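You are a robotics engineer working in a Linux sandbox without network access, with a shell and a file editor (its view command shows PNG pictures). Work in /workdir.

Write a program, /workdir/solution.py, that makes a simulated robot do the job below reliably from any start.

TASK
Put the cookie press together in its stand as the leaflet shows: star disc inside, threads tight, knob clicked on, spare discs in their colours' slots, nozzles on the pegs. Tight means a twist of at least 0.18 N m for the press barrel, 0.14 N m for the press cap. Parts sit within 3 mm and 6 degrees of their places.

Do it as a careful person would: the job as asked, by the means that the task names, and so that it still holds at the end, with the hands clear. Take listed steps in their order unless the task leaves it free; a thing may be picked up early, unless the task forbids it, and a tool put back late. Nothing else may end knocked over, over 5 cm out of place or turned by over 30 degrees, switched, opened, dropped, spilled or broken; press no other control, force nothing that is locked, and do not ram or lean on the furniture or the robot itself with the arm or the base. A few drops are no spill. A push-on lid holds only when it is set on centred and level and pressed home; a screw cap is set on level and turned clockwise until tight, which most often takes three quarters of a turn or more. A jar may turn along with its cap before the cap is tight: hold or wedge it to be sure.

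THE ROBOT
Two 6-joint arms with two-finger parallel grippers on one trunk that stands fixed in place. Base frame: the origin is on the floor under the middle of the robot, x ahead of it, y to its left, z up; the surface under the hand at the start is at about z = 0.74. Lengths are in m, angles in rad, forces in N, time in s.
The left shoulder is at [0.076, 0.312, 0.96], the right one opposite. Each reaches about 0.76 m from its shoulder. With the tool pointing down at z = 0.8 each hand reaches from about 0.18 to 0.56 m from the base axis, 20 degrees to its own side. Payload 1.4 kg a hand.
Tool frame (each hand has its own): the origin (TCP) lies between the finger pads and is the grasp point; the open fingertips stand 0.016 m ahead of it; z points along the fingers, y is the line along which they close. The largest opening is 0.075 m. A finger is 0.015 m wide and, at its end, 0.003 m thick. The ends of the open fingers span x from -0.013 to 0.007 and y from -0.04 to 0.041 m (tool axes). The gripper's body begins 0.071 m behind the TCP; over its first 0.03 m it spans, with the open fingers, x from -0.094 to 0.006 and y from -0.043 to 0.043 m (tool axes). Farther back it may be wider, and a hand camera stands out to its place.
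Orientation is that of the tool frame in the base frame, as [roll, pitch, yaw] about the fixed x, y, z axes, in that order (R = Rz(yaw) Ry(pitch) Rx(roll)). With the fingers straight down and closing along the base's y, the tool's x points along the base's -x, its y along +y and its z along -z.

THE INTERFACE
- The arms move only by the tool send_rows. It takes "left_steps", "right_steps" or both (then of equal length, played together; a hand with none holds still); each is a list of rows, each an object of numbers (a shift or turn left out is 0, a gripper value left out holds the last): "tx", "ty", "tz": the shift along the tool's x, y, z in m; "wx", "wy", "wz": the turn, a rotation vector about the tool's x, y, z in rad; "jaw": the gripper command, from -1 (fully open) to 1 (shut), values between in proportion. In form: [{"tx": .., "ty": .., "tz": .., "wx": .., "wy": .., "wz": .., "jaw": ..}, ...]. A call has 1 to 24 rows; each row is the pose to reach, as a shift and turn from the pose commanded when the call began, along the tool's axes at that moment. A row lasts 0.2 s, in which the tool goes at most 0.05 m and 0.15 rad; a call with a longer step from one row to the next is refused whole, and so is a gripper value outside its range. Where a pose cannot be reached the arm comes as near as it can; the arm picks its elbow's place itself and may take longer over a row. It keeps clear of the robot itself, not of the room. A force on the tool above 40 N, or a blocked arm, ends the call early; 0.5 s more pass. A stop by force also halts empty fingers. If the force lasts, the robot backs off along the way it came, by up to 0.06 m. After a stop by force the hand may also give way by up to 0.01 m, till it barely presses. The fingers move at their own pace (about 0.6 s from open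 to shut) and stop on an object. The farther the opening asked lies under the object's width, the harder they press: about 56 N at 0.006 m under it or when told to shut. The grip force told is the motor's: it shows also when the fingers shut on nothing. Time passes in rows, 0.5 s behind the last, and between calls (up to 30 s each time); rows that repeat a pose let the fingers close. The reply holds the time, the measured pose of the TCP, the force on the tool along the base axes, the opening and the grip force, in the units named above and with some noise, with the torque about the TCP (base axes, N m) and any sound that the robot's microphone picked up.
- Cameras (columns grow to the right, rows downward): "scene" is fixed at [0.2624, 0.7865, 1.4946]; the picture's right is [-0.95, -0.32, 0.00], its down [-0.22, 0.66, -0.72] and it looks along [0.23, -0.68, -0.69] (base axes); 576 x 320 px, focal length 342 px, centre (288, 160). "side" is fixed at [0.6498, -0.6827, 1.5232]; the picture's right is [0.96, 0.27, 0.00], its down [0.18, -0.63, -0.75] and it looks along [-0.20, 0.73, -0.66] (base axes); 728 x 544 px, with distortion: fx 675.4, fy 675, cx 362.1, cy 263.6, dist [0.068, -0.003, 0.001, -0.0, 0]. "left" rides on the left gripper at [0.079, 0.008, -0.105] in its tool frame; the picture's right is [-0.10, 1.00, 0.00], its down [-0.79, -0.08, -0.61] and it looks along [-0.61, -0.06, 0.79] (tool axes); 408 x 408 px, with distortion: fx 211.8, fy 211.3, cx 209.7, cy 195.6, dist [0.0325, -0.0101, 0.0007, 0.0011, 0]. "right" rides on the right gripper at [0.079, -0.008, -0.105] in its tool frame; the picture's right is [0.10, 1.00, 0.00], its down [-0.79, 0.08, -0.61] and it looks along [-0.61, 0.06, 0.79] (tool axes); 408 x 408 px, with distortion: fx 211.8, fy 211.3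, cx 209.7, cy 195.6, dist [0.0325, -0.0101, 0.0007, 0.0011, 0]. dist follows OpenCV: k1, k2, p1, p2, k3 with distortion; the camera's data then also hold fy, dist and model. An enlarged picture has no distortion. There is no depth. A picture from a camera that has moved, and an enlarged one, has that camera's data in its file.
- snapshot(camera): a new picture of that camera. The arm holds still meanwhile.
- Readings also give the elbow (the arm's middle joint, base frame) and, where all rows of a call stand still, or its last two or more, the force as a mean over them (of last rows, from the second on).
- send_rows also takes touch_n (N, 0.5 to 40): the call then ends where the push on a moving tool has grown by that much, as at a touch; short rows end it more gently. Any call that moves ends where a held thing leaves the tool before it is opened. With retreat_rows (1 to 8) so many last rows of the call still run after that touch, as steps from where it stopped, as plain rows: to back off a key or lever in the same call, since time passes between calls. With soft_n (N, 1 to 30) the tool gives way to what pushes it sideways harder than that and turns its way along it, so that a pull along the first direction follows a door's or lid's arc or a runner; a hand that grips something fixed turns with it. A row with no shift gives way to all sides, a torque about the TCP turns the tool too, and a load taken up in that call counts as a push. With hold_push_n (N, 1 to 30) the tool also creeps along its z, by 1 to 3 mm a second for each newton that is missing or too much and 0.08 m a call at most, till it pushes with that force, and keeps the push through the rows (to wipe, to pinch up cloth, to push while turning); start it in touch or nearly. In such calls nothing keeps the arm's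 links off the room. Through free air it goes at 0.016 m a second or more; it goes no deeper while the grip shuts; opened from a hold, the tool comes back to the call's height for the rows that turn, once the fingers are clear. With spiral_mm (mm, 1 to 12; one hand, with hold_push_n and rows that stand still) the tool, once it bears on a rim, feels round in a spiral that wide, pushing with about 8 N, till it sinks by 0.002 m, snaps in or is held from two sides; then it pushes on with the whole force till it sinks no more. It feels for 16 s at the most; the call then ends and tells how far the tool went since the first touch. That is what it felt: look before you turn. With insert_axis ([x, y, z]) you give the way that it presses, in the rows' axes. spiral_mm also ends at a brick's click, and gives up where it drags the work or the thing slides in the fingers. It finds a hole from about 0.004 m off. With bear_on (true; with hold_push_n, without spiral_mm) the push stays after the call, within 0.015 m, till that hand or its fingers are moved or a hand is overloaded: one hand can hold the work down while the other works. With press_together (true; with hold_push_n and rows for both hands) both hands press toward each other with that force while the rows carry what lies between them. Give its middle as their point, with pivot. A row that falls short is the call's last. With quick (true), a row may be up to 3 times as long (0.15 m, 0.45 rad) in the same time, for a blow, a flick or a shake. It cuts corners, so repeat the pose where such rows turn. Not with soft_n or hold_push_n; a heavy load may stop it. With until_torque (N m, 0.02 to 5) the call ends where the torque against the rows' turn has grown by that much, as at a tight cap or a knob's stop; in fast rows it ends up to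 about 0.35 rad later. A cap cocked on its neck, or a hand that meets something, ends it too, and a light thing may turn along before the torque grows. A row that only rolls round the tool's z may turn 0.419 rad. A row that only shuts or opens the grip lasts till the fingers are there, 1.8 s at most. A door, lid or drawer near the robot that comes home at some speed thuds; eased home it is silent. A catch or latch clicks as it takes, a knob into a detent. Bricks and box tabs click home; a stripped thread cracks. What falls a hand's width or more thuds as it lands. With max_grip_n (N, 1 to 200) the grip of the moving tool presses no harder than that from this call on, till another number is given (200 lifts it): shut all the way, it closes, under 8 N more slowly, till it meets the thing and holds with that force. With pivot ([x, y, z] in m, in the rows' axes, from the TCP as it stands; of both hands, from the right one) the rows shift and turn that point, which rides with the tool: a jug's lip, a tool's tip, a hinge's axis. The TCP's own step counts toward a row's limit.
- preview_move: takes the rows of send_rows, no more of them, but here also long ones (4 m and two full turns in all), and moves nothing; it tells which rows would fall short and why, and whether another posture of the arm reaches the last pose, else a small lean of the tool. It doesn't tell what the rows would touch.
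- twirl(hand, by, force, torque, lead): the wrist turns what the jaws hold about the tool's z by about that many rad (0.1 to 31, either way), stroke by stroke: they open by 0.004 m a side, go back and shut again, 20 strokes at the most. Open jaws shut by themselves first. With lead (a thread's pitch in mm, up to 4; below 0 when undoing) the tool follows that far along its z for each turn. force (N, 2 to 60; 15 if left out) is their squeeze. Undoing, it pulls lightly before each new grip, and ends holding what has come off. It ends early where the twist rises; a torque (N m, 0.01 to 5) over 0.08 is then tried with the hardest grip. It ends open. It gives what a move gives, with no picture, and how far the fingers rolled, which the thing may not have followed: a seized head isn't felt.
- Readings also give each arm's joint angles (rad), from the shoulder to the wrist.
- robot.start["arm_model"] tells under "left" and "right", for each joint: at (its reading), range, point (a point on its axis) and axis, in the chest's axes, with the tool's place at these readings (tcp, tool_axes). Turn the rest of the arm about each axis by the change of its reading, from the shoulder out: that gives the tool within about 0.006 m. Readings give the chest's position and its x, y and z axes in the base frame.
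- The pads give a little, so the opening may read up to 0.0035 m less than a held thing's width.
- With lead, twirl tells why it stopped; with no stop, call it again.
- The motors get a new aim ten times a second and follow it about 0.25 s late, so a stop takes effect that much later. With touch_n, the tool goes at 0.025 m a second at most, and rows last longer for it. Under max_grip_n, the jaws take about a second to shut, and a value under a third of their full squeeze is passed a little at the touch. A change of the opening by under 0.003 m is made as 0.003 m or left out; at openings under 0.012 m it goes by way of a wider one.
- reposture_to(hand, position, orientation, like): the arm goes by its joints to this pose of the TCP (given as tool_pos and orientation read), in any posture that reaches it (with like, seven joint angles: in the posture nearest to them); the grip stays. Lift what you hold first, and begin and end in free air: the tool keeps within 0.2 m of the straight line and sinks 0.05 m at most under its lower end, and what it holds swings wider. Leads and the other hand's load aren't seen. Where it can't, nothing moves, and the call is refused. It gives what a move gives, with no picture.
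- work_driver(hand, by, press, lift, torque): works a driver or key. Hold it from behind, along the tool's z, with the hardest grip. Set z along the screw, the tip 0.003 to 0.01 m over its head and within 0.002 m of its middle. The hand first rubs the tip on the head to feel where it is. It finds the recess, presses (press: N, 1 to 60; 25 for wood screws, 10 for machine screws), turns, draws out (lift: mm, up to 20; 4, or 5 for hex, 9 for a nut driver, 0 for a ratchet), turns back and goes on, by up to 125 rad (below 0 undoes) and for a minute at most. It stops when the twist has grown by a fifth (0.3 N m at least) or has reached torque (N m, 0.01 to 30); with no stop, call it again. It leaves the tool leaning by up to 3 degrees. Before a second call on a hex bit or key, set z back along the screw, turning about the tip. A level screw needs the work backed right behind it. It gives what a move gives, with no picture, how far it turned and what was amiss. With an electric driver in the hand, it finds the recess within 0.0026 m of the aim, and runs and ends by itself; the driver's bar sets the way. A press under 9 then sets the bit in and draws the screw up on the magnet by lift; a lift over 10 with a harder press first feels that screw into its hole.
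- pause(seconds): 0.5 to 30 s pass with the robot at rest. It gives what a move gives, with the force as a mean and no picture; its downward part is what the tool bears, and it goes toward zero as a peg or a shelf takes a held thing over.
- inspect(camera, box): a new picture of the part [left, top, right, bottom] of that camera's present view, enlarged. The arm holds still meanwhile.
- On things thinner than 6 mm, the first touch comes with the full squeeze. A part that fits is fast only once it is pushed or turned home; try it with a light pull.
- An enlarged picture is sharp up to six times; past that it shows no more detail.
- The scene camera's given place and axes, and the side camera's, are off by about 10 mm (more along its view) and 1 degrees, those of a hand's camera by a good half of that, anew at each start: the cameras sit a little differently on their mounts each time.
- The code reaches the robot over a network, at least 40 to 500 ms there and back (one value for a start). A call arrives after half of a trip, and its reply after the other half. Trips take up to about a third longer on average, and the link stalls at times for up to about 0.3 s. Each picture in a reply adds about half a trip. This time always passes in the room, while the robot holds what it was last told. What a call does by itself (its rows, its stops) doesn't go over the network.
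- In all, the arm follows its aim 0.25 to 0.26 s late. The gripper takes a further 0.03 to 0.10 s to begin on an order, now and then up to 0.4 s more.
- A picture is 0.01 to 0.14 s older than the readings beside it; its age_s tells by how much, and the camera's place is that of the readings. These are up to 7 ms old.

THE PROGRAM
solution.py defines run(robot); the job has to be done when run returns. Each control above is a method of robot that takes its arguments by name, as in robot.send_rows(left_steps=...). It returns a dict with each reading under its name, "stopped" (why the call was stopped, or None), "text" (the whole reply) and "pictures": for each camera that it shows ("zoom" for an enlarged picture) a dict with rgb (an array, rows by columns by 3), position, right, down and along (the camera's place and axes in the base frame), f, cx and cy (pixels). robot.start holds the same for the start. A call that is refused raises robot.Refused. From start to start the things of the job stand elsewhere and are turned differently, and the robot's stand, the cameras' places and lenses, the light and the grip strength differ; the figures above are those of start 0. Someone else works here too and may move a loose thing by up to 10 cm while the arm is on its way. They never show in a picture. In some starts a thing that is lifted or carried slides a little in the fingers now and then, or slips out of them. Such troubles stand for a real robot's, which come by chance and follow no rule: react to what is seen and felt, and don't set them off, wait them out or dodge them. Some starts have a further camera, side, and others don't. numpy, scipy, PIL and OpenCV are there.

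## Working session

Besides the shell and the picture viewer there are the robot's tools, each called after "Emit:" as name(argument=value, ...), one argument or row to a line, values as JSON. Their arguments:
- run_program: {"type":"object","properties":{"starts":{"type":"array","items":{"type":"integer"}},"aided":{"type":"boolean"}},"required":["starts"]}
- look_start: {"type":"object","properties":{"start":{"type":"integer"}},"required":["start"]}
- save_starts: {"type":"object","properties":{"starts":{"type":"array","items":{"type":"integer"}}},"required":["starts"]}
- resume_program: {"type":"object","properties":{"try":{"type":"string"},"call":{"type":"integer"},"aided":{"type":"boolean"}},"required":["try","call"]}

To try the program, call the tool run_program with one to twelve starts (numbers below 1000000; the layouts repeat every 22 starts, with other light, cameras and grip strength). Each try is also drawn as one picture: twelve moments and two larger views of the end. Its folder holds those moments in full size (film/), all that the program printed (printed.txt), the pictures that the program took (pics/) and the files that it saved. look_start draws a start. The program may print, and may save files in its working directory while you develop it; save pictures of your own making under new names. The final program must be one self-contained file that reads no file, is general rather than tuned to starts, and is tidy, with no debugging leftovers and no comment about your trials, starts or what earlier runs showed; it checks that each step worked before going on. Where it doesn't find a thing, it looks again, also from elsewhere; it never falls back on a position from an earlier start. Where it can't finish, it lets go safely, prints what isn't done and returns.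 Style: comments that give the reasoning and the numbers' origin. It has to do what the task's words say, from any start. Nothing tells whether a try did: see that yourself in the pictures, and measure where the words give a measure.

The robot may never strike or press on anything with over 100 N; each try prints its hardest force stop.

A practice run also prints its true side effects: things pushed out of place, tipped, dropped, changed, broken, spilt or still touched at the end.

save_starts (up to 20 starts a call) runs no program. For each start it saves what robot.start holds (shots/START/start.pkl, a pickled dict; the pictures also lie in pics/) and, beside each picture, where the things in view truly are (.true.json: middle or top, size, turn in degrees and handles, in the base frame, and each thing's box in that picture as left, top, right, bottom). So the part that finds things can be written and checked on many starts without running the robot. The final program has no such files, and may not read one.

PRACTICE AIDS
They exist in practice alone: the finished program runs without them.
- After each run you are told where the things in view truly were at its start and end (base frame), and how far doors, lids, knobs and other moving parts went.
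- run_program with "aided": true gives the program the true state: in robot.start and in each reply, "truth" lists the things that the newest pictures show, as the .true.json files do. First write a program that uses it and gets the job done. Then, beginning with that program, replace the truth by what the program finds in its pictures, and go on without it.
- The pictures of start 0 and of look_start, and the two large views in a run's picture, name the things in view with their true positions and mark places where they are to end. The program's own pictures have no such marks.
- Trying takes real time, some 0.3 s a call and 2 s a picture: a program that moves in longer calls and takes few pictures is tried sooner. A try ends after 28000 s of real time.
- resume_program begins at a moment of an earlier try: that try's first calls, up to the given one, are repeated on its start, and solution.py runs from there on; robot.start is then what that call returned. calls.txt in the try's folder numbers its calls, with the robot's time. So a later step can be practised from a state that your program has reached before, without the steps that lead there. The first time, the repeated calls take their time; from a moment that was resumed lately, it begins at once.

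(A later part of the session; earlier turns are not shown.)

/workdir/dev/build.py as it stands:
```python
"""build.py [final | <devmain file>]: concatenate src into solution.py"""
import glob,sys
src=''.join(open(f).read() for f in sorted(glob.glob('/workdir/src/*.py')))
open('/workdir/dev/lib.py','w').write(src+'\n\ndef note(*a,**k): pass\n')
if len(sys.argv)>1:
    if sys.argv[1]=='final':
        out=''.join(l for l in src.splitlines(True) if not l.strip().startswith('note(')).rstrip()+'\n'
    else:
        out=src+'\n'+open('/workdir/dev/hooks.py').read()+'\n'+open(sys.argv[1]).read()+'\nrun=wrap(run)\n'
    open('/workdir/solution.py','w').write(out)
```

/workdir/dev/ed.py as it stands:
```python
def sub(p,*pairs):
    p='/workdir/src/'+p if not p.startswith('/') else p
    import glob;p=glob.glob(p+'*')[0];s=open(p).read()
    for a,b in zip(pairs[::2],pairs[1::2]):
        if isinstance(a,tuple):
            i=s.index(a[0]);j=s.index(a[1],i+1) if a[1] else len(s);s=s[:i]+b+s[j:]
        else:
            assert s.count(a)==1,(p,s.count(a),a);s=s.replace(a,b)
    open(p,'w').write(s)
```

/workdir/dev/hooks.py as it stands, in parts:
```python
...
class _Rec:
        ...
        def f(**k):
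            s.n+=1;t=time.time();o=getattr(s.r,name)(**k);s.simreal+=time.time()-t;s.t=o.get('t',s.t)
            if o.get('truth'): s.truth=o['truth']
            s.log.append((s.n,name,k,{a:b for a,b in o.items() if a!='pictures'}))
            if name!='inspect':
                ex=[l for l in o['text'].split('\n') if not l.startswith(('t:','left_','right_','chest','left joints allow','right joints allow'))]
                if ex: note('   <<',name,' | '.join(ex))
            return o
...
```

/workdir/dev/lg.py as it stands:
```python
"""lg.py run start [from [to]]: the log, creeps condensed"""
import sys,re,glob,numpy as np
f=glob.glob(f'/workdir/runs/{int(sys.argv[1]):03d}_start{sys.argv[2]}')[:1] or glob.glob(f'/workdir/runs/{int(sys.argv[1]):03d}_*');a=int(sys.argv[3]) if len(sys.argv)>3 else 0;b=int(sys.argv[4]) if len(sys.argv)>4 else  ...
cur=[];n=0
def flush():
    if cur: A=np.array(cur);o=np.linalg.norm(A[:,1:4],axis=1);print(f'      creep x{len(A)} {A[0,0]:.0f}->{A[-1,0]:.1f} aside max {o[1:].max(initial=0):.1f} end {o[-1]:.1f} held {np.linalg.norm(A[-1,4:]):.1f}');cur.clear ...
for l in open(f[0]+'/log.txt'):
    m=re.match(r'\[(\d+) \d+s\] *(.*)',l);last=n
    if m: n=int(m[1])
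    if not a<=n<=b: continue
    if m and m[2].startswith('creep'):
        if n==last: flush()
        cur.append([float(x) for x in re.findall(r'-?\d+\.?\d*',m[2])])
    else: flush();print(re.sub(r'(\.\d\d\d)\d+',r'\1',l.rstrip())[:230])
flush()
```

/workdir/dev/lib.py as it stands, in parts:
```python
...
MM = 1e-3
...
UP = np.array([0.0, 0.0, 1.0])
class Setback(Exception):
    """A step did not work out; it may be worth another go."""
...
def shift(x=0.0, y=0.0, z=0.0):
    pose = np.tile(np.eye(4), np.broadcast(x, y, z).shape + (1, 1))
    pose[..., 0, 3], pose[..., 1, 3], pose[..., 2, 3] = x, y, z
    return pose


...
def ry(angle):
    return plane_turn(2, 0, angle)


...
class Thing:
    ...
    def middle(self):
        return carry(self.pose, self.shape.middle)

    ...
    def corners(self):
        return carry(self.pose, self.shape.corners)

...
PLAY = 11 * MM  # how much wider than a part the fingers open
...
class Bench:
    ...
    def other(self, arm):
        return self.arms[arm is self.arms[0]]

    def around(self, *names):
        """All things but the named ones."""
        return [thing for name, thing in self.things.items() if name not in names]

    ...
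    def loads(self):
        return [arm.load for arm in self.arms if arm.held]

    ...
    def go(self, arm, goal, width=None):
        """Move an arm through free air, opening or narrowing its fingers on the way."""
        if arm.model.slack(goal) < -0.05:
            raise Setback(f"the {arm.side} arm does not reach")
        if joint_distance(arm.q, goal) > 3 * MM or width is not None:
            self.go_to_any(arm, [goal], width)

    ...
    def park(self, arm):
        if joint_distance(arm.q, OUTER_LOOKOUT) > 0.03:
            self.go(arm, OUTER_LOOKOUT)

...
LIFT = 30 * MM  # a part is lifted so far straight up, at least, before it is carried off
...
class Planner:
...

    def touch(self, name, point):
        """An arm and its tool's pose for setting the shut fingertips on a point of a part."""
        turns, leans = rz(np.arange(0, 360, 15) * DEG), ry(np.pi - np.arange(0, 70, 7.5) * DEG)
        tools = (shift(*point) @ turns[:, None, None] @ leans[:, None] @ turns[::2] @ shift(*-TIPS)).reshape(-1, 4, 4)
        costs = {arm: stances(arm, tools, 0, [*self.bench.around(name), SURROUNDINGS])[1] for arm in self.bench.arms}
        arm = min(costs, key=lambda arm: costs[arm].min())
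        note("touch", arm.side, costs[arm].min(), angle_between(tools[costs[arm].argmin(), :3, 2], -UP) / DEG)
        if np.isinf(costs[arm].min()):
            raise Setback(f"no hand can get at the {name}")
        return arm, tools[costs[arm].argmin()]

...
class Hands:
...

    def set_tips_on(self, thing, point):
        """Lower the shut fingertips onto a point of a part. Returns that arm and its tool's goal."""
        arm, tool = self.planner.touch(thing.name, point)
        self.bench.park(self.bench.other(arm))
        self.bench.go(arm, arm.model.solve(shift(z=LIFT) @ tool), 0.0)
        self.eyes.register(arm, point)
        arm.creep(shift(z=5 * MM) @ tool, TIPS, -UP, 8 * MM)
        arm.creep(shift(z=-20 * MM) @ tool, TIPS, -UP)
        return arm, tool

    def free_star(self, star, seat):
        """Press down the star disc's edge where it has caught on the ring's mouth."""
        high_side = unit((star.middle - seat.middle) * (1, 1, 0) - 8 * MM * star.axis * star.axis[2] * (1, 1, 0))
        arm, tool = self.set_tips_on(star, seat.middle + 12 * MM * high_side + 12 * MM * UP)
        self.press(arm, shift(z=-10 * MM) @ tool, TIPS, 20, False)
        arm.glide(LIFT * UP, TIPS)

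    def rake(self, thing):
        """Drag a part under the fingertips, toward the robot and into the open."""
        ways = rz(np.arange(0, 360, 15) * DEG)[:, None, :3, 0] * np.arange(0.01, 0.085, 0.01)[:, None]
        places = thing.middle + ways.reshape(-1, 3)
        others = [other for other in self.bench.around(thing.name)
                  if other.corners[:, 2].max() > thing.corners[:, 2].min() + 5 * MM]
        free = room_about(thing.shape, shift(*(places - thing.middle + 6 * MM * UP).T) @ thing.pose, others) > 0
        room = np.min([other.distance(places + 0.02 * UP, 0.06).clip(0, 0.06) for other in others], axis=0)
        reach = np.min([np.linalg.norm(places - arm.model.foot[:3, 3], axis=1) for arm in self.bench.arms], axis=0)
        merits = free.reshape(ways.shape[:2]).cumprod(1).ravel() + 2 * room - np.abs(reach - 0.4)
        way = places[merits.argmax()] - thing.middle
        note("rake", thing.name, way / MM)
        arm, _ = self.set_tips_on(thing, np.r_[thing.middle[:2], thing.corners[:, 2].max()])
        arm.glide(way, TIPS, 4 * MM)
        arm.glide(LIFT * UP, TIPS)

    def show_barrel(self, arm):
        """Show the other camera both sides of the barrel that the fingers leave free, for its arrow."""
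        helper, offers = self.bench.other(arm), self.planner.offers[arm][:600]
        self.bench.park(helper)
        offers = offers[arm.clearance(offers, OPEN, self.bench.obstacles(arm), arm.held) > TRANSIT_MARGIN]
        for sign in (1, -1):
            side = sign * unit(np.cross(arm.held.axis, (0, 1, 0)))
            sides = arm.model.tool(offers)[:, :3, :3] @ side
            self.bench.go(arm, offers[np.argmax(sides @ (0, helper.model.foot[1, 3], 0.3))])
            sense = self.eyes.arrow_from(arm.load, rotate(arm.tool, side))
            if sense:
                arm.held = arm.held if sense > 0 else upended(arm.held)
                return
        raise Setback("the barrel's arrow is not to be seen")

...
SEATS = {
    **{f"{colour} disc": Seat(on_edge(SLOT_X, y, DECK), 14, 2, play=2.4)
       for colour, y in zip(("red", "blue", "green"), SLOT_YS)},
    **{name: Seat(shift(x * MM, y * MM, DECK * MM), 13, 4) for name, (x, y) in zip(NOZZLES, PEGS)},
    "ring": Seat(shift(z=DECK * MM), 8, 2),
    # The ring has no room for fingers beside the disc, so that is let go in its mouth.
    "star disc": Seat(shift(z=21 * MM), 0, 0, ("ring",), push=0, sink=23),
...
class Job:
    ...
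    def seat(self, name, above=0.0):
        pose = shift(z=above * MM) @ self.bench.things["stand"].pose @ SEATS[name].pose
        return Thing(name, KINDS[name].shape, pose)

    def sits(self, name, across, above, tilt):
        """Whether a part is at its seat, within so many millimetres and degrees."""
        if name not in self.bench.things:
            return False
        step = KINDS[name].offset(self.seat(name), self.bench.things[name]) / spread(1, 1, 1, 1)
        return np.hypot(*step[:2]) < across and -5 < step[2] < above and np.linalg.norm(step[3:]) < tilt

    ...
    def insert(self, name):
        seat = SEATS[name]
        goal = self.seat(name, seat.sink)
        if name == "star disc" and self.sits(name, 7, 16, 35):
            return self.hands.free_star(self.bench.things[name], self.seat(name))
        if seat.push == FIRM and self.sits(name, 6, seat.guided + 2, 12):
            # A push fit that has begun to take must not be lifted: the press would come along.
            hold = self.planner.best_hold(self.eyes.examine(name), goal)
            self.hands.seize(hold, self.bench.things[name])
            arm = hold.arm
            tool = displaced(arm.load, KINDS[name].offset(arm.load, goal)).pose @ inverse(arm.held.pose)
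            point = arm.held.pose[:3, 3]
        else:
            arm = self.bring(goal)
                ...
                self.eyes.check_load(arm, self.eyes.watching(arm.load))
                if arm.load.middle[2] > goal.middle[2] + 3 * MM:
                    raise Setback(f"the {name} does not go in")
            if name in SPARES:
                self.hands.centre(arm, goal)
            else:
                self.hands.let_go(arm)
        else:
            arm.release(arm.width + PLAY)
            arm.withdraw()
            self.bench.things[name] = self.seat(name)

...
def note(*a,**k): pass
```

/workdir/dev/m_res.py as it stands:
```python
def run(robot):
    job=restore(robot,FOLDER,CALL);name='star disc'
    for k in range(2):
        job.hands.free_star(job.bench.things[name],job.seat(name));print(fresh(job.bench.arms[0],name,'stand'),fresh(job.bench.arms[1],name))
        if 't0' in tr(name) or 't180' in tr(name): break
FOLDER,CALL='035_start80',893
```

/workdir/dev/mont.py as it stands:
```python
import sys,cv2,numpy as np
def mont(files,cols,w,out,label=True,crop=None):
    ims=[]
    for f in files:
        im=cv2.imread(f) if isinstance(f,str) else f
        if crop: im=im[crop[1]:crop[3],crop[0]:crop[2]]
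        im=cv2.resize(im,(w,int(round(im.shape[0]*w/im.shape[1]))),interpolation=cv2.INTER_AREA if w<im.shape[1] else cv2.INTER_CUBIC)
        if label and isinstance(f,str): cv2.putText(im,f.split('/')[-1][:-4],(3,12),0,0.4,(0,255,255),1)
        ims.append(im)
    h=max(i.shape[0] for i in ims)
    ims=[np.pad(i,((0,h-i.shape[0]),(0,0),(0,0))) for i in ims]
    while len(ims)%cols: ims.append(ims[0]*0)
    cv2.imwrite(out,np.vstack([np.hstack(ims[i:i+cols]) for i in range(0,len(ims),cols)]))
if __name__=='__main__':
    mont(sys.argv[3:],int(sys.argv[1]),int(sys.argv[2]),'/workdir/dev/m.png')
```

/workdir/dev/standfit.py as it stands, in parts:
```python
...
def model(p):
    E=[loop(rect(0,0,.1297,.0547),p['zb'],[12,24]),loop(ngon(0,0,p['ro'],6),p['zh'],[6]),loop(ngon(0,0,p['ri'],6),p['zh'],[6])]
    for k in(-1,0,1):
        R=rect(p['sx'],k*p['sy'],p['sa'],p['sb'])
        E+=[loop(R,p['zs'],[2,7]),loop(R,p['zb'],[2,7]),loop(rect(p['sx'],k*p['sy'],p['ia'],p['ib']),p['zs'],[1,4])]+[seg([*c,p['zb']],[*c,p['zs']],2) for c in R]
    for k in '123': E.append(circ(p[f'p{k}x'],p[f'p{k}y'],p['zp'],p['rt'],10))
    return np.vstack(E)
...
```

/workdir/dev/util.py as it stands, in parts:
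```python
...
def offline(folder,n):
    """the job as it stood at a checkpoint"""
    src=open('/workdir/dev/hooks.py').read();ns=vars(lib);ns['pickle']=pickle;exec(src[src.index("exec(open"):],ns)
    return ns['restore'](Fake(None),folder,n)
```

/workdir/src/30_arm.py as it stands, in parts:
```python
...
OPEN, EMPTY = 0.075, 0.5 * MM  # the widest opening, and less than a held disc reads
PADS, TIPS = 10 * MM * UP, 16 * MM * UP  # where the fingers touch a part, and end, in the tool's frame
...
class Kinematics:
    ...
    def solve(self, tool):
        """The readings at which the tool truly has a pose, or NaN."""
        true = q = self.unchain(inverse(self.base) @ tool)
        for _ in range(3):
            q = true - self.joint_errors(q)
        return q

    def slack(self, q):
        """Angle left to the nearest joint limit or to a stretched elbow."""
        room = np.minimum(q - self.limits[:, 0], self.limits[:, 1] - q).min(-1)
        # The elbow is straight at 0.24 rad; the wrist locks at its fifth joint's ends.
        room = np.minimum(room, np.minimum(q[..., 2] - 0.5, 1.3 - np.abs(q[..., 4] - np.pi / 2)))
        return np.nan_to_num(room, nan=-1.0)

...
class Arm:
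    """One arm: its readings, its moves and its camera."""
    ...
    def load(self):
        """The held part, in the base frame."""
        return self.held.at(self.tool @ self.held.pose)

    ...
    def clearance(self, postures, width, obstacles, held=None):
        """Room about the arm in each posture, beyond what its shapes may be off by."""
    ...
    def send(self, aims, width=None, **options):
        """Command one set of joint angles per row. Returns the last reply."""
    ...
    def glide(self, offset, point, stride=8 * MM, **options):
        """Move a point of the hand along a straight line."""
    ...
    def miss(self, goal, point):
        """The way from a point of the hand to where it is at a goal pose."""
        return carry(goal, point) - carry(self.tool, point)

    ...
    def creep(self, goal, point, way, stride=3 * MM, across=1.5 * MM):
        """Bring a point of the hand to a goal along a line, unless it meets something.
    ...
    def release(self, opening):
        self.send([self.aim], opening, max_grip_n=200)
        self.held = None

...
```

Emit:
resume_program(
  try="035_start80",
  call=893,
  aided=true,
)

```text
start 80: the program ran to its end; ended at 1047 s after 0 calls; force stops 0; side effects: none; picture: runs/036_start80/film.png
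truly, at the start (base frame, m): cookie press stand middle [0.474, 0.184, 0.756], turned -160.0 degrees; six-sided press ring middle [0.449, 0.381, 0.76], turned 95.0 degrees; star disc middle [0.433, -0.16, 0.761], turned 104.0 degrees; heart disc middle [0.483, -0.163, 0.773], turned 84.0 degrees; flower disc middle [0.563, -0.172, 0.773], turned 84.0 degrees; bar disc middle [0.523, -0.167, 0.773], turned 84.0 degrees; press plunger middle [0.539, -0.047, 0.806], turned -120.0 degrees; icing nozzle middle [0.454, 0.514, 0.771], turned 83.0 degrees; icing nozzle middle [0.424, 0.454, 0.771], turned -120.0 degrees; icing nozzle middle [0.684, 0.444, 0.75], turned -75.0 degrees; press barrel middle [0.562, 0.43, 0.774], turned -125.0 degrees; press cap middle [0.553, 0.342, 0.758], turned 140.0 degrees; press knob middle [0.44, -0.047, 0.763], turned 9.0 degrees; striped tea towel middle [0.57, -0.33, 0.763], its own corners [[0.57, -0.362, 0.741], [0.68, -0.27, 0.749], [0.567, -0.275, 0.779], [0.414, -0.419, 0.741]], 21% lying open; plain drying board middle [0.514, 0.431, 0.745], turned -97.0 degrees; slotted drying board middle [0.509, -0.111, 0.752], turned -96.0 degrees
truly, at the end (base frame, m): cookie press stand middle [0.474, 0.184, 0.756], turned -160.0 degrees; six-sided press ring middle [0.474, 0.185, 0.768], turned 21.0 degrees; star disc middle [0.477, 0.185, 0.769], turned 163.0 degrees; heart disc middle [0.404, 0.123, 0.782], turned 20.0 degrees; flower disc middle [0.39, 0.154, 0.782], turned -160.0 degrees; bar disc middle [0.381, 0.185, 0.781], turned 20.0 degrees; press plunger middle [0.539, -0.048, 0.806], turned -121.0 degrees; icing nozzle middle [0.564, 0.243, 0.779], turned 78.0 degrees; icing nozzle middle [0.521, 0.227, 0.779], turned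 -154.0 degrees; icing nozzle middle [0.684, 0.444, 0.75], turned -75.0 degrees; press barrel middle [0.555, 0.414, 0.774], turned -112.0 degrees; press cap middle [0.553, 0.342, 0.758], turned 140.0 degrees; press knob middle [0.442, -0.105, 0.763], turned 11.0 degrees; plain drying board middle [0.514, 0.431, 0.745], turned -97.0 degrees; striped tea towel middle [0.57, -0.33, 0.763], its own corners [[0.57, -0.362, 0.741], [0.68, -0.27, 0.749], [0.567, -0.275, 0.779], [0.414, -0.419, 0.741]], 21% lying open
1],name))
    ~~~~~~~~~~~~~~~~~~~^^^^^^^^^^^^^^^^^^^^^^^^^^^^^^^^^^^^^^^
  File "solution.py", line 1920, in free_star
    arm, tool = self.set_tips_on(star, seat.middle + 12 * MM * high_side + 12 * MM * UP)
                ~~~~~~~~~~~~~~~~^^^^^^^^^^^^^^^^^^^^^^^^^^^^^^^^^^^^^^^^^^^^^^^^^^^^^^^^
  File "solution.py", line 1909, in set_tips_on
    arm, tool = self.planner.touch(thing.name, point)
                ~~~~~~~~~~~~~~~~~~^^^^^^^^^^^^^^^^^^^
  File "solution.py", line 1645, in touch
    raise Setback(f"no hand can get at the {name}")
<run_path>.Setback: no hand can get at the star disc
```

```bash
cd /workdir/dev; sed -n '/^class Solid/,/^def strew/p' ../src/10_shapes.py | head -60; cat > t38.py <<'EOF'
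from util import *
job=offline('035_start80',893);b=job.bench;seat=job.seat('star disc');arm=b.arms[0]
for dz in(12,16,20):
  for r in (0,8,12):
    tool=shift(*seat.middle+(r*MM,0,dz*MM))@ry(np.pi)@shift(*-TIPS);q=arm.model.solve(tool[None])
    print(dz,r,arm.model.slack(q),{t.name:round(float(c[0])*1000,1) for t in b.around('star disc') if (c:=arm.clearance(q,0,[t]))<.02})
EOF
python3 t38.py
```

```text
class Solid:
    """A convex body; one can see through it along a bore about its z axis."""

    def __init__(self, corners, bore=0.0):
        hull = ConvexHull(np.asarray(corners, float) * MM)
        self.corners = hull.points[hull.vertices]
        self.faces = hull.points[hull.simplices]
        self.planes = np.unique(hull.equations.round(6), axis=0)
        self.middle = (self.corners.min(0) + self.corners.max(0)) / 2
        self.radius = np.linalg.norm(self.corners - self.middle, axis=1).max()
        self.bore = bore * MM

    def distance(self, points):
        """Signed distance; off a corner it errs on the near, safe side."""
        return (self.planes[:, :3] @ points.T + self.planes[:, 3:]).max(0)

    def hides(self, eye, points):
        # Shrunk by 0.6 mm, so that a body does not hide its own rounded edges.
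        outside = self.planes[:, :3] @ eye + self.planes[:, 3] + 0.6 * MM
        rate = (points - eye) @ self.planes[:, :3].T + 1e-12
        enter = np.where(rate < 0, -outside / rate, 0).max(1).clip(0, 1)
        leave = np.where(rate > 0, -outside / rate, 1).min(1).clip(0, 1)
        hidden = enter < leave
        if self.bore:
            off_axis = [np.hypot(*(eye + (points - eye) * t[:, None]).T[:2]) for t in (enter, leave)]
            hidden &= np.maximum(*off_axis) > self.bore + 0.6 * MM
        return hidden

    def skin(self, pitch):
        """Points all over the surface, about a pitch apart."""
        points = []
        for a, b, c in self.faces:
            n = int(2 * max(map(np.linalg.norm, (a - b, b - c, c - a))) / pitch) + 1
            i, j = np.triu_indices(n + 1)
            points.append(a + np.outer(i / n, b - a) + np.outer(1 - j / n, c - a))
        points = np.vstack(points)
        # In each cell keep the point on the most faces, so the edges survive.
        faces = (np.abs(points @ self.planes[:, :3].T + self.planes[:, 3]) < 1e-5).sum(1)
        points = points[np.argsort(-faces, kind="stable")]
        _, first = np.unique((points / pitch).round(), axis=0, return_index=True)
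        return np.unique(np.vstack([self.corners, points[first]]).round(6), axis=0)


def polygon(radius, sides, x=0.0, y=0.0):
    angles = np.arange(sides) * 2 * np.pi / sides
    return np.c_[x + radius * np.cos(angles), y + radius * np.sin(angles)]


def rectangle(length, width, x=0.0, y=0.0):
    return np.array([(-1, -1), (1, -1), (1, 1), (-1, 1)]) * (length / 2, width / 2) + (x, y)


def prism(outline, low, high, bore=0.0):
    return Solid([(*corner, z) for corner in outline for z in (low, high)], bore)


def turned(profile, bore=0.0, x=0.0, y=0.0):
    """A solid of revolution from (radius, height) pairs."""
    return Solid([(*corner, z) for r, z in profile for corner in polygon(r, 16, x, y)], bore)

12 0 [0.451] {'stand': 8.0, 'ring': -4.0}
12 8 [0.415] {'stand': 8.0, 'ring': -4.0}
12 12 [0.396] {'stand': 8.0, 'ring': -4.0}
16 0 [0.44] {'stand': 12.0, 'ring': -0.0}
16 8 [0.404] {'stand': 12.0, 'ring': -0.0}
16 12 [0.385] {'stand': 12.0, 'ring': 0.0}
20 0 [0.429] {'stand': 16.0, 'ring': 4.0}
20 8 [0.393] {'stand': 16.0, 'ring': 4.0}
20 12 [0.373] {'stand': 16.0, 'ring': 4.0}
```

```bash
cd /workdir/dev; python3 - <<'EOF'
from ed import sub
sub('70','high_side + 12 * MM * UP)','high_side + 16 * MM * UP)','shift(z=-10 * MM) @ tool, TIPS, 20','shift(z=-9 * MM) @ tool, TIPS, 20')
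EOF
cd ..; python3 dev/build.py dev/m_res.py
```

```text
(no output)
```

Emit:
resume_program(
  try="035_start80",
  call=893,
  aided=true,
)

```text
start 80: the program ran to its end; ended at 1107 s after 58 calls; force stops 0; side effects: none; picture: runs/037_start80/film.png
truly, at the start (base frame, m): cookie press stand middle [0.474, 0.184, 0.756], turned -160.0 degrees; six-sided press ring middle [0.449, 0.381, 0.76], turned 95.0 degrees; star disc middle [0.433, -0.16, 0.761], turned 104.0 degrees; heart disc middle [0.483, -0.163, 0.773], turned 84.0 degrees; flower disc middle [0.563, -0.172, 0.773], turned 84.0 degrees; bar disc middle [0.523, -0.167, 0.773], turned 84.0 degrees; press plunger middle [0.539, -0.047, 0.806], turned -120.0 degrees; icing nozzle middle [0.454, 0.514, 0.771], turned 83.0 degrees; icing nozzle middle [0.424, 0.454, 0.771], turned -120.0 degrees; icing nozzle middle [0.684, 0.444, 0.75], turned -75.0 degrees; press barrel middle [0.562, 0.43, 0.774], turned -125.0 degrees; press cap middle [0.553, 0.342, 0.758], turned 140.0 degrees; press knob middle [0.44, -0.047, 0.763], turned 9.0 degrees; striped tea towel middle [0.57, -0.33, 0.763], its own corners [[0.57, -0.362, 0.741], [0.68, -0.27, 0.749], [0.567, -0.275, 0.779], [0.414, -0.419, 0.741]], 21% lying open; plain drying board middle [0.514, 0.431, 0.745], turned -97.0 degrees; slotted drying board middle [0.509, -0.111, 0.752], turned -96.0 degrees
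truly, at the end (base frame, m): cookie press stand middle [0.474, 0.184, 0.756], turned -160.0 degrees; six-sided press ring middle [0.474, 0.185, 0.768], turned 21.0 degrees; star disc middle [0.477, 0.184, 0.769], turned 163.0 degrees; heart disc middle [0.404, 0.123, 0.782], turned 20.0 degrees; flower disc middle [0.39, 0.154, 0.782], turned -160.0 degrees; bar disc middle [0.382, 0.185, 0.781], turned 20.0 degrees; press plunger middle [0.539, -0.048, 0.806], turned -121.0 degrees; icing nozzle middle [0.564, 0.243, 0.779], turned 78.0 degrees; icing nozzle middle [0.521, 0.227, 0.779], turned -154.0 degrees; icing nozzle middle [0.684, 0.444, 0.75], turned -75.0 degrees; press barrel middle [0.555, 0.414, 0.774], turned -112.0 degrees; press cap middle [0.553, 0.342, 0.758], turned 140.0 degrees; press knob middle [0.442, -0.105, 0.763], turned 11.0 degrees; plain drying board middle [0.514, 0.431, 0.745], turned -97.0 degrees; cookie press leaflet middle [0.789, 0.172, 0.873], turned -91.0 degrees; slotted drying board middle [0.509, -0.111, 0.752], turned -96.0 degrees
star disc [0.477, 0.184, 0.769] y163 t21 | stand [0.474, 0.184, 0.756] y-160 t0 star disc [0.477, 0.184, 0.769] y163 t21
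star disc [0.477, 0.184, 0.769] y163 t21 | stand [0.474, 0.184, 0.756] y-160 t0 star disc [0.477, 0.184, 0.769] y163 t21
```

```bash
cd /workdir; python3 dev/lg.py 37 80 | cut -c1-140
```

```text
[893 1047s] touch left 1.350 0.0
[895 1052s] spot stand 1 0.752 140 [-0.9 0.6 1.1 0.1 -0.1 -0. ]
      creep x6 24->0.0 aside max 1.3 end 0.4 held 0.0
      creep x8 25->16.0 aside max 1.2 end 1.0 held 3.9
[908 1064s]   push 0 5.210 [-0.3 0. 5.2] [-0.6 -0.4 0.1] [-2.7 1.6 2.7]
[909 1064s]   push 2 5.523 [-0.4 0.2 4.7] [-0.5 -0.1 0.1] [-2.6 0.1 4.7]
[910 1066s]   push 4 6.130 [-0.4 0.4 4.5] [-0.4 -0.1 0.2] [-1.2 -0.1 6.4]
[911 1066s]   push 6 6.810 [-0.5 0.5 4.4] [-0.4 -0. 0.3] [-1.3 0.7 8.4]
[912 1068s]   push 8 7.272 [-0.7 0.5 4.1] [-0.3 0.2 0.3] [-2.6 2. 10.8]
[913 1068s]   push 10 7.875 [-0.7 0.5 3.9] [-0.2 0.1 0.2] [ 1.6 0.1 14.4]
[914 1070s]   push 12 8.342 [-1.3 0.6 3.5] [-0.2 0.2 0.2] [ 0.3 0.8 14.8]
[915 1071s]   push 14 8.895 [-1.5 0.8 3.3] [-0.2 0.2 0.2] [-0.1 0. 18.2]
[916 1072s]   push 16 9.596 [-1.6 0.8 3.2] [-0.1 0.3 0.1] [ 1.8 0.9 19.8]
[917 1073s]   push 18 10.038 [-1.6 0.7 2.8] [-0.2 0.4 0.2] [-1.1 1.7 20.6]
[918 1074s]   push 20 10.547 [-1.8 0.8 2.5] [-0.1 0.4 0.2] [-0.8 0.9 22.9]
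[922 1078s] touch left 1.350 0.0
[924 1080s] spot stand 1 0.754 141 [-0.5 1.7 1.2 0.1 -0.2 0.1]
      creep x6 23->0.9 aside max 1.8 end 0.5 held 0.0
      creep x8 26->15.6 aside max 0.7 end 0.6 held 3.8
[937 1092s]   push 0 4.787 [-0.7 -1.2 4.8] [-0.9 -0.4 -0.1] [-3.7 0.7 2.2]
[938 1093s]   push 2 5.236 [-0.7 -0.6 4.4] [-0.7 -0.2 -0.1] [-2.3 0.3 5.6]
[939 1094s]   push 4 5.874 [-0.9 -0.7 4.3] [-0.7 -0.1 -0.1] [-1.5 1.2 6.6]
[940 1095s]   push 6 6.430 [-1. -0.6 4. ] [-0.5 -0. -0.1] [-0.2 0.3 9. ]
[941 1096s]   push 8 6.872 [-1.2 -0.6 3.7] [-0.5 0. -0.1] [-0.1 1.2 12.1]
[942 1097s]   push 10 7.585 [-1.3 -0.5 3.6] [-0.5 0.1 -0.1] [-1.9 1.2 13.2]
[943 1098s]   push 12 8.006 [-1.6 -0.3 3.2] [-0.5 0.5 -0. ] [-2.5 0.3 14.7]
[944 1099s]   push 14 8.713 [-1.8 -0.5 3.1] [-0.5 0.4 -0.1] [ 1.8 0.6 18. ]
[945 1100s]   push 16 9.180 [-1.8 -0.2 2.8] [-0.4 0.4 -0.1] [ 1.3 1.7 20.4]
[946 1101s]   push 18 9.856 [-1.9 0.1 2.7] [-0.3 0.4 -0. ] [ 1.1 0.1 22.5]
[947 1102s]   push 20 10.349 [-2.5 -0.2 2.3] [-0.3 0.5 -0.1] [-0.3 0.9 23.6]
[951 1107s] real 95 in calls 80 cpu 3 MB 251
```

```bash
cd /workdir/dev; cat > e4.py <<'EOF'
from ed import sub
sub('70',('    def set_tips_on(','    def rake('),'',
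('''        merits = free.reshape''','    def show_barrel'),'''        merits = free.reshape(ways.shape[:2]).cumprod(1).ravel() * (1 + 2 * room - np.abs(reach - 0.4))
        if not merits.any():
            raise Setback(f"the {thing.name} is hemmed in")
        note("rake", thing.name, (places[merits.argmax()] - thing.middle) / MM)
        arm, tool = self.planner.touch(thing)
        self.bench.park(self.bench.other(arm))
        self.bench.go(arm, arm.model.solve(shift(z=LIFT) @ tool), 0.0)
        arm.creep(shift(z=5 * MM) @ tool, TIPS, -UP, 8 * MM)
        arm.creep(shift(z=-25 * MM) @ tool, TIPS, -UP)
        arm.glide(places[merits.argmax()] - thing.middle, TIPS, 4 * MM)
        arm.glide(LIFT * UP, TIPS)

''')
sub('60','''    def touch(self, name, point):
        """An arm and its tool's pose for setting the shut fingertips on a point of a part."""
''','''    def touch(self, thing):
        """An arm and its tool's pose for setting the shut fingertips on top of a part."""
        name, point = thing.name, np.r_[thing.middle[:2], thing.corners[:, 2].max()]
''')
sub('80','''        if name == "star disc" and self.sits(name, 7, 16, 35):
            return self.hands.free_star(self.bench.things[name], self.seat(name))
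''','','''        else:
            arm.release(arm.width + PLAY)
''','''        elif np.linalg.norm(arm.miss(tool, point)[:2]) > 1.5 * MM:  # half of what the ring's chamfer catches
            raise Setback(f"the {name} is not over the ring")
        else:
            arm.release(arm.width + PLAY)
''','''    # The ring has no room for fingers beside the disc, so that is let go in its mouth.''','''    # The ring has no room for fingers beside the disc, so that is let go just over its mouth.''')
EOF
python3 e4.py; cat > m_drop.py <<'EOF'
"""recovery drill: the fingers are opened once in the middle of each listed part's carry"""
def run(robot):
    rnd=np.random.default_rng(int(abs(robot.start['left_tool_pos'][0])*1e4+abs(robot.start['right_tool_pos'][1])*1e8))
    todo={n:rnd.uniform(.03,.33) for n in DRILL};send=Arm.send
    def send2(self,aims,width=None,**o):
        if self.held and self.held.name in todo and not np.isnan(aims).any() and len(job.bench.loads())==1:
            p=self.model.tool(np.vstack([self.aim,aims]))[:,:3,3];run=np.cumsum(np.linalg.norm(np.diff(p,axis=0),axis=1));n=self.held.name
            if run[-1]>todo[n]:
                k=int(np.argmax(run>todo.pop(n)));send(self,aims[:k+1],width,**o);note('DROP',n,self.load.middle*1000)
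                send(self,aims[k:k+2],OPEN,max_grip_n=200);self.held=None
                raise Setback('drill '+n)
            todo[n]-=run[-1]
        return send(self,aims,width,**o)
    Arm.send=send2
    for n in [*SEATS]:
        if n not in ONLY: SKIP.append(n)
    job=Job(robot);job.setbacks.update({n:99 for n in SKIP})
    import io,contextlib
    with contextlib.redirect_stdout(io.StringIO()) as f: job.run()
    print(f.getvalue().split('\n')[-2])
SKIP=[];DRILL=ONLY=[*SEATS][:8]
EOF
cd ..; python3 dev/build.py dev/m_drop.py
```

```text
(no output)
```

Emit:
run_program(
  starts=[66,68,70,75,76,80],
  aided=true,
)

```text
start 66: the program ran to its end; ended at 2463 s after 2051 calls; force stops 0; side effects: none; picture: runs/038_start66/film.png
truly, at the start (base frame, m): cookie press stand middle [0.466, 0.108, 0.756], turned 25.0 degrees; six-sided press ring middle [0.439, 0.327, 0.76], turned -178.0 degrees; star disc middle [0.485, -0.21, 0.761], turned 106.0 degrees; heart disc middle [0.535, -0.21, 0.773], turned 86.0 degrees; flower disc middle [0.615, -0.216, 0.773], turned 86.0 degrees; bar disc middle [0.575, -0.213, 0.773], turned 86.0 degrees; press plunger middle [0.606, -0.061, 0.806], turned 175.0 degrees; icing nozzle middle [0.444, 0.449, 0.771], turned 94.0 degrees; icing nozzle middle [0.534, 0.353, 0.771], turned -140.0 degrees; icing nozzle middle [0.495, 0.415, 0.771], turned -91.0 degrees; press barrel middle [0.568, 0.48, 0.774], turned -144.0 degrees; press cap middle [0.622, 0.327, 0.758], turned 102.0 degrees; press knob middle [0.467, -0.107, 0.763], turned 100.0 degrees; striped tea towel middle [0.57, -0.38, 0.763], its own corners [[0.57, -0.412, 0.741], [0.68, -0.32, 0.749], [0.567, -0.325, 0.779],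 [0.414, -0.469, 0.741]], 21% lying open; plain drying board middle [0.518, 0.378, 0.745], turned -86.0 degrees
truly, at the end (base frame, m): 
Not done: blue disc, green disc, barrel, plunger, cap, knob

start 68: the program ran to its end; ended at 2367 s after 1476 calls; force stops 0; side effects: none; picture: runs/038_start68/film.png
truly, at the start (base frame, m): cookie press stand middle [0.438, 0.05, 0.756], turned 15.0 degrees; six-sided press ring middle [0.473, 0.301, 0.76], turned 95.0 degrees; star disc middle [0.451, -0.26, 0.761], turned 102.0 degrees; heart disc middle [0.501, -0.264, 0.773], turned 82.0 degrees; flower disc middle [0.58, -0.275, 0.773], turned 82.0 degrees; bar disc middle [0.541, -0.269, 0.773], turned 82.0 degrees; press plunger middle [0.624, -0.146, 0.806], turned 73.0 degrees; icing nozzle middle [0.48, 0.369, 0.771], turned -22.0 degrees; icing nozzle middle [0.58, 0.34, 0.771], turned 65.0 degrees; icing nozzle middle [0.525, 0.404, 0.771], turned 83.0 degrees; press barrel middle [0.622, 0.409, 0.774], turned 163.0 degrees; press cap middle [0.583, 0.272, 0.758], turned -86.0 degrees; press knob middle [0.614, -0.302, 0.763], turned 90.0 degrees; plain drying board middle [0.537, 0.352, 0.745], turned -97.0 degrees; striped tea towel middle [0.57, -0.43, 0.763], its own corners [[0.57, -0.462, 0.741], [0.68, -0.37, 0.749], [0.567, -0.375, 0.779], [0.414, -0.519, 0.741]], 21% lying open
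truly, at the end (base frame, m): cookie press stand middle [0.438, 0.05, 0.756], turned 15.0 degrees; six-sided press ring middle [0.416, 0.116, 0.762], turned 55.0 degrees; star disc middle [0.445, -0.259, 0.761], turned 101.0 degrees; heart disc middle [0.516, 0.105, 0.782], turned 14.0 degrees; flower disc middle [0.559, -0.102, 0.748], turned 44.0 degrees; bar disc middle [0.532, 0.041, 0.782], turned 16.0 degrees; press plunger middle [0.624, -0.146, 0.806], turned 73.0 degrees; icing nozzle middle [0.349, 0.054, 0.779], turned -77.0 degrees; icing nozzle middle [0.342, 0.001, 0.779], turned 43.0 degrees; icing nozzle middle [0.385, 0.011, 0.779], turned 46.0 degrees; press barrel middle [0.606, 0.403, 0.774], turned -160.0 degrees; press cap middle [0.583, 0.272, 0.758], turned -86.0 degrees; press knob middle [0.614, -0.302, 0.763], turned 90.0 degrees; plain drying board middle [0.537, 0.352, 0.745], turned -97.0 degrees; striped tea towel middle [0.57, -0.43, 0.763], its own corners [[0.57, -0.462, 0.741], [0.68, -0.37, 0.749], [0.567, -0.375, 0.779], [0.414, -0.519, 0.741]], 21% lying open; slotted drying board middle [0.528, -0.212, 0.752], turned -98.0 degrees
Not done: blue disc, ring, star disc, barrel, plunger, cap, knob

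start 70: the program ran to its end; ended at 1785 s after 1929 calls; force stops 0; side effects: none; picture: runs/038_start70/film.png
truly, at the start (base frame, m): cookie press stand middle [0.456, 0.11, 0.756], turned -52.0 degrees; six-sided press ring middle [0.484, 0.331, 0.76], turned 102.0 degrees; star disc middle [0.426, -0.216, 0.761], turned 109.0 degrees; heart disc middle [0.476, -0.213, 0.773], turned 89.0 degrees; flower disc middle [0.556, -0.214, 0.773], turned 89.0 degrees; bar disc middle [0.516, -0.214, 0.773], turned 89.0 degrees; press plunger middle [0.579, -0.113, 0.806], turned 116.0 degrees; icing nozzle middle [0.544, 0.445, 0.771], turned 28.0 degrees; icing nozzle middle [0.514, 0.492, 0.771], turned -177.0 degrees; icing nozzle middle [0.369, 0.423, 0.75], turned 91.0 degrees; press barrel middle [0.624, 0.425, 0.774], turned -136.0 degrees; press cap middle [0.602, 0.312, 0.758], turned 53.0 degrees; press knob middle [0.48, -0.106, 0.763], turned -137.0 degrees; plain drying board middle [0.542, 0.388, 0.745], turned -90.0 degrees; striped tea towel middle [0.57, -0.38, 0.763], its own corners [[0.57, -0.412, 0.741], [0.68, -0.32, 0.749], [0.567, -0.325, 0.779], [0.414, -0.469, 0.741]], 21% lying open; slotted drying board middle [0.497, -0.158, 0.752], turned -91.0 degrees
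truly, at the end (base frame, m): cookie press stand middle [0.456, 0.11, 0.756], turned -52.0 degrees; six-sided press ring middle [0.456, 0.11, 0.768], turned 66.0 degrees; star disc middle [0.456, 0.11, 0.762], turned 132.0 degrees; heart disc middle [0.537, 0.06, 0.782], turned -52.0 degrees; flower disc middle [0.51, 0.044, 0.781], turned -43.0 degrees; bar disc middle [0.571, 0.012, 0.741], turned -96.0 degrees; press plunger middle [0.577, -0.114, 0.806], turned 116.0 degrees; icing nozzle middle [0.372, 0.178, 0.779], turned -22.0 degrees; icing nozzle middle [0.4, 0.144, 0.779], turned 48.0 degrees; icing nozzle middle [0.424, 0.193, 0.779], turned -3.0 degrees; press barrel middle [0.623, 0.42, 0.774], turned -105.0 degrees; press cap middle [0.602, 0.312, 0.758], turned 53.0 degrees; press knob middle [0.464, -0.102, 0.766], turned -129.0 degrees; plain drying board middle [0.542, 0.388, 0.745], turned -90.0 degrees; striped tea towel middle [0.57, -0.38, 0.763], its own corners [[0.57, -0.412, 0.741], [0.68, -0.32, 0.749], [0.567, -0.325, 0.779], [0.414, -0.469, 0.741]], 21% lying open
Not done: green disc, barrel, plunger, cap, knob

start 75: the program ran to its end; ended at 1653 s after 1695 calls; force stops 0; side effects: none; picture: runs/038_start75/film.png
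truly, at the start (base frame, m): cookie press stand middle [0.461, 0.074, 0.756], turned 29.0 degrees; six-sided press ring middle [0.457, 0.293, 0.76], turned 105.0 degrees; star disc middle [0.446, -0.293, 0.761], turned 114.0 degrees; heart disc middle [0.496, -0.287, 0.773], turned 94.0 degrees; flower disc middle [0.576, -0.282, 0.773], turned 94.0 degrees; bar disc middle [0.536, -0.284, 0.773], turned 94.0 degrees; press plunger middle [0.464, -0.047, 0.753], turned -178.0 degrees; icing nozzle middle [0.438, 0.425, 0.771], turned 93.0 degrees; icing nozzle middle [0.419, 0.374, 0.771], turned 121.0 degrees; icing nozzle middle [0.497, 0.45, 0.771], turned -71.0 degrees; press barrel middle [0.54, 0.386, 0.774], turned -121.0 degrees; press cap middle [0.578, 0.264, 0.758], turned -83.0 degrees; press knob middle [0.57, -0.176, 0.763], turned 4.0 degrees; slotted drying board middle [0.512, -0.231, 0.752], turned -86.0 degrees; plain drying board middle [0.512, 0.355, 0.745], turned -87.0 degrees
truly, at the end (base frame, m): cookie press stand middle [0.461, 0.074, 0.756], turned 29.0 degrees; six-sided press ring middle [0.461, 0.073, 0.768], turned -31.0 degrees; star disc middle [0.461, 0.073, 0.762], turned 72.0 degrees; heart disc middle [0.526, 0.145, 0.781], turned -109.0 degrees; flower disc middle [0.528, -0.032, 0.741], turned -93.0 degrees; bar disc middle [0.554, 0.087, 0.782], turned -151.0 degrees; press plunger middle [0.459, -0.045, 0.753], turned -178.0 degrees; icing nozzle middle [0.419, 0.024, 0.779], turned 147.0 degrees; icing nozzle middle [0.373, 0.055, 0.779], turned 66.0 degrees; icing nozzle middle [0.38, 0.002, 0.779], turned -125.0 degrees; press barrel middle [0.555, 0.378, 0.774], turned -28.0 degrees; press cap middle [0.578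, 0.264, 0.758], turned -83.0 degrees; press knob middle [0.571, -0.176, 0.763], turned 4.0 degrees; plain drying board middle [0.512, 0.355, 0.745], turned -87.0 degrees; striped tea towel middle [0.57, -0.43, 0.763], its own corners [[0.57, -0.462, 0.741], [0.68, -0.37, 0.749], [0.567, -0.375, 0.779], [0.414, -0.519, 0.741]], 21% lying open; slotted drying board middle [0.513, -0.231, 0.752], turned -86.0 degrees
Not done: blue disc, barrel, plunger, cap, knob

start 76: the program ran to its end; ended at 2288 s after 1774 calls; force stops 0; side effects: none; picture: runs/038_start76/film.png
truly, at the start (base frame, m): cookie press stand middle [0.485, -0.029, 0.756], turned -6.0 degrees; six-sided press ring middle [0.431, 0.17, 0.76], turned 50.0 degrees; star disc middle [0.485, -0.329, 0.761], turned 104.0 degrees; heart disc middle [0.535, -0.331, 0.773], turned 84.0 degrees; flower disc middle [0.615, -0.339, 0.773], turned 84.0 degrees; bar disc middle [0.575, -0.335, 0.773], turned 84.0 degrees; press plunger middle [0.637, -0.261, 0.806], turned 172.0 degrees; icing nozzle middle [0.534, 0.253, 0.771], turned -3.0 degrees; icing nozzle middle [0.429, 0.272, 0.771], turned -153.0 degrees; icing nozzle middle [0.601, 0.27, 0.771], turned -76.0 degrees; press barrel middle [0.602, 0.338, 0.773], turned -116.0 degrees; press cap middle [0.573, 0.197, 0.758], turned 92.0 degrees; press knob middle [0.479, -0.247, 0.763], turned 126.0 degrees; plain drying board middle [0.521, 0.247, 0.745], turned -88.0 degrees; striped tea towel middle [0.57, -0.53, 0.763], its own corners [[0.57, -0.562, 0.741], [0.68, -0.47, 0.749], [0.567, -0.475, 0.779], [0.414, -0.619, 0.741]], 21% lying open
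truly, at the end (base frame, m): cookie press stand middle [0.485, -0.029, 0.756], turned -6.0 degrees; six-sided press ring middle [0.485, -0.029, 0.768], turned -66.0 degrees; star disc middle [0.484, -0.029, 0.762], turned 140.0 degrees; heart disc middle [0.577, -0.006, 0.782], turned 173.0 degrees; flower disc middle [0.622, -0.35, 0.751], turned 83.0 degrees; bar disc middle [0.352, -0.141, 0.741], turned 123.0 degrees; press plunger middle [0.62, -0.265, 0.806], turned 164.0 degrees; icing nozzle middle [0.403, 0.006, 0.779], turned -30.0 degrees; icing nozzle middle [0.422, -0.047, 0.779], turned 146.0 degrees; icing nozzle middle [0.378, -0.042, 0.779], turned 107.0 degrees; press barrel middle [0.602, 0.338, 0.773], turned -116.0 degrees; press cap middle [0.573, 0.197, 0.758], turned 92.0 degrees; press knob middle [0.464, -0.239, 0.763], turned 121.0 degrees; plain drying board middle [0.521, 0.247, 0.745], turned -88.0 degrees; striped tea towel middle [0.57, -0.53, 0.763], its own corners [[0.57, -0.562, 0.741], [0.68, -0.47, 0.749], [0.567, -0.475, 0.779], [0.414, -0.619, 0.741]], 21% lying open; slotted drying board middle [0.543, -0.276, 0.752], turned -100.0 degrees
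Not done: blue disc, green disc, barrel, plunger, cap, knob

start 80: the program ran to its end; ended at 4071 s after 2416 calls; force stops 0; side effects: none; picture: runs/038_start80/film.png
truly, at the start (base frame, m): cookie press stand middle [0.474, 0.184, 0.756], turned -160.0 degrees; six-sided press ring middle [0.449, 0.381, 0.76], turned 95.0 degrees; star disc middle [0.433, -0.16, 0.761], turned 104.0 degrees; heart disc middle [0.483, -0.163, 0.773], turned 84.0 degrees; flower disc middle [0.563, -0.172, 0.773], turned 84.0 degrees; bar disc middle [0.523, -0.167, 0.773], turned 84.0 degrees; press plunger middle [0.539, -0.047, 0.806], turned -120.0 degrees; icing nozzle middle [0.454, 0.514, 0.771], turned 83.0 degrees; icing nozzle middle [0.424, 0.454, 0.771], turned -120.0 degrees; icing nozzle middle [0.684, 0.444, 0.75], turned -75.0 degrees; press barrel middle [0.562, 0.43, 0.774], turned -125.0 degrees; press cap middle [0.553, 0.342, 0.758], turned 140.0 degrees; press knob middle [0.44, -0.047, 0.763], turned 9.0 degrees; striped tea towel middle [0.57, -0.33, 0.763], its own corners [[0.57, -0.362, 0.741], [0.68, -0.27, 0.749], [0.567, -0.275, 0.779], [0.414, -0.419, 0.741]], 21% lying open; plain drying board middle [0.514, 0.431, 0.745], turned -97.0 degrees; slotted drying board middle [0.509, -0.111, 0.752], turned -96.0 degrees
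truly, at the end (base frame, m): cookie press stand middle [0.474, 0.184, 0.756], turned -160.0 degrees; six-sided press ring middle [0.475, 0.184, 0.768], turned 20.0 degrees; star disc middle [0.474, 0.184, 0.762], turned 45.0 degrees; heart disc middle [0.427, 0.092, 0.751], turned 30.0 degrees; flower disc middle [0.392, 0.155, 0.782], turned -160.0 degrees; bar disc middle [0.381, 0.186, 0.782], turned 20.0 degrees; press plunger middle [0.537, -0.047, 0.806], turned -121.0 degrees; icing nozzle middle [0.565, 0.244, 0.779], turned -71.0 degrees; icing nozzle middle [0.562, 0.19, 0.779], turned 172.0 degrees; icing nozzle middle [0.268, -0.013, 0.761], turned -90.0 degrees; press barrel middle [0.211, 0.004, 0.764], turned 2.0 degrees; press cap middle [0.553, 0.341, 0.758], turned 141.0 degrees; press knob middle [0.437, -0.045, 0.763], turned 8.0 degrees; plain drying board middle [0.514, 0.431, 0.745], turned -97.0 degrees; striped tea towel middle [0.57, -0.33, 0.763], its own corners [[0.57, -0.362, 0.741], [0.68, -0.27, 0.749], [0.567, -0.275, 0.779], [0.414, -0.419, 0.741]], 21% lying open
Not done: red disc, first nozzle, barrel, plunger, cap, knob
```

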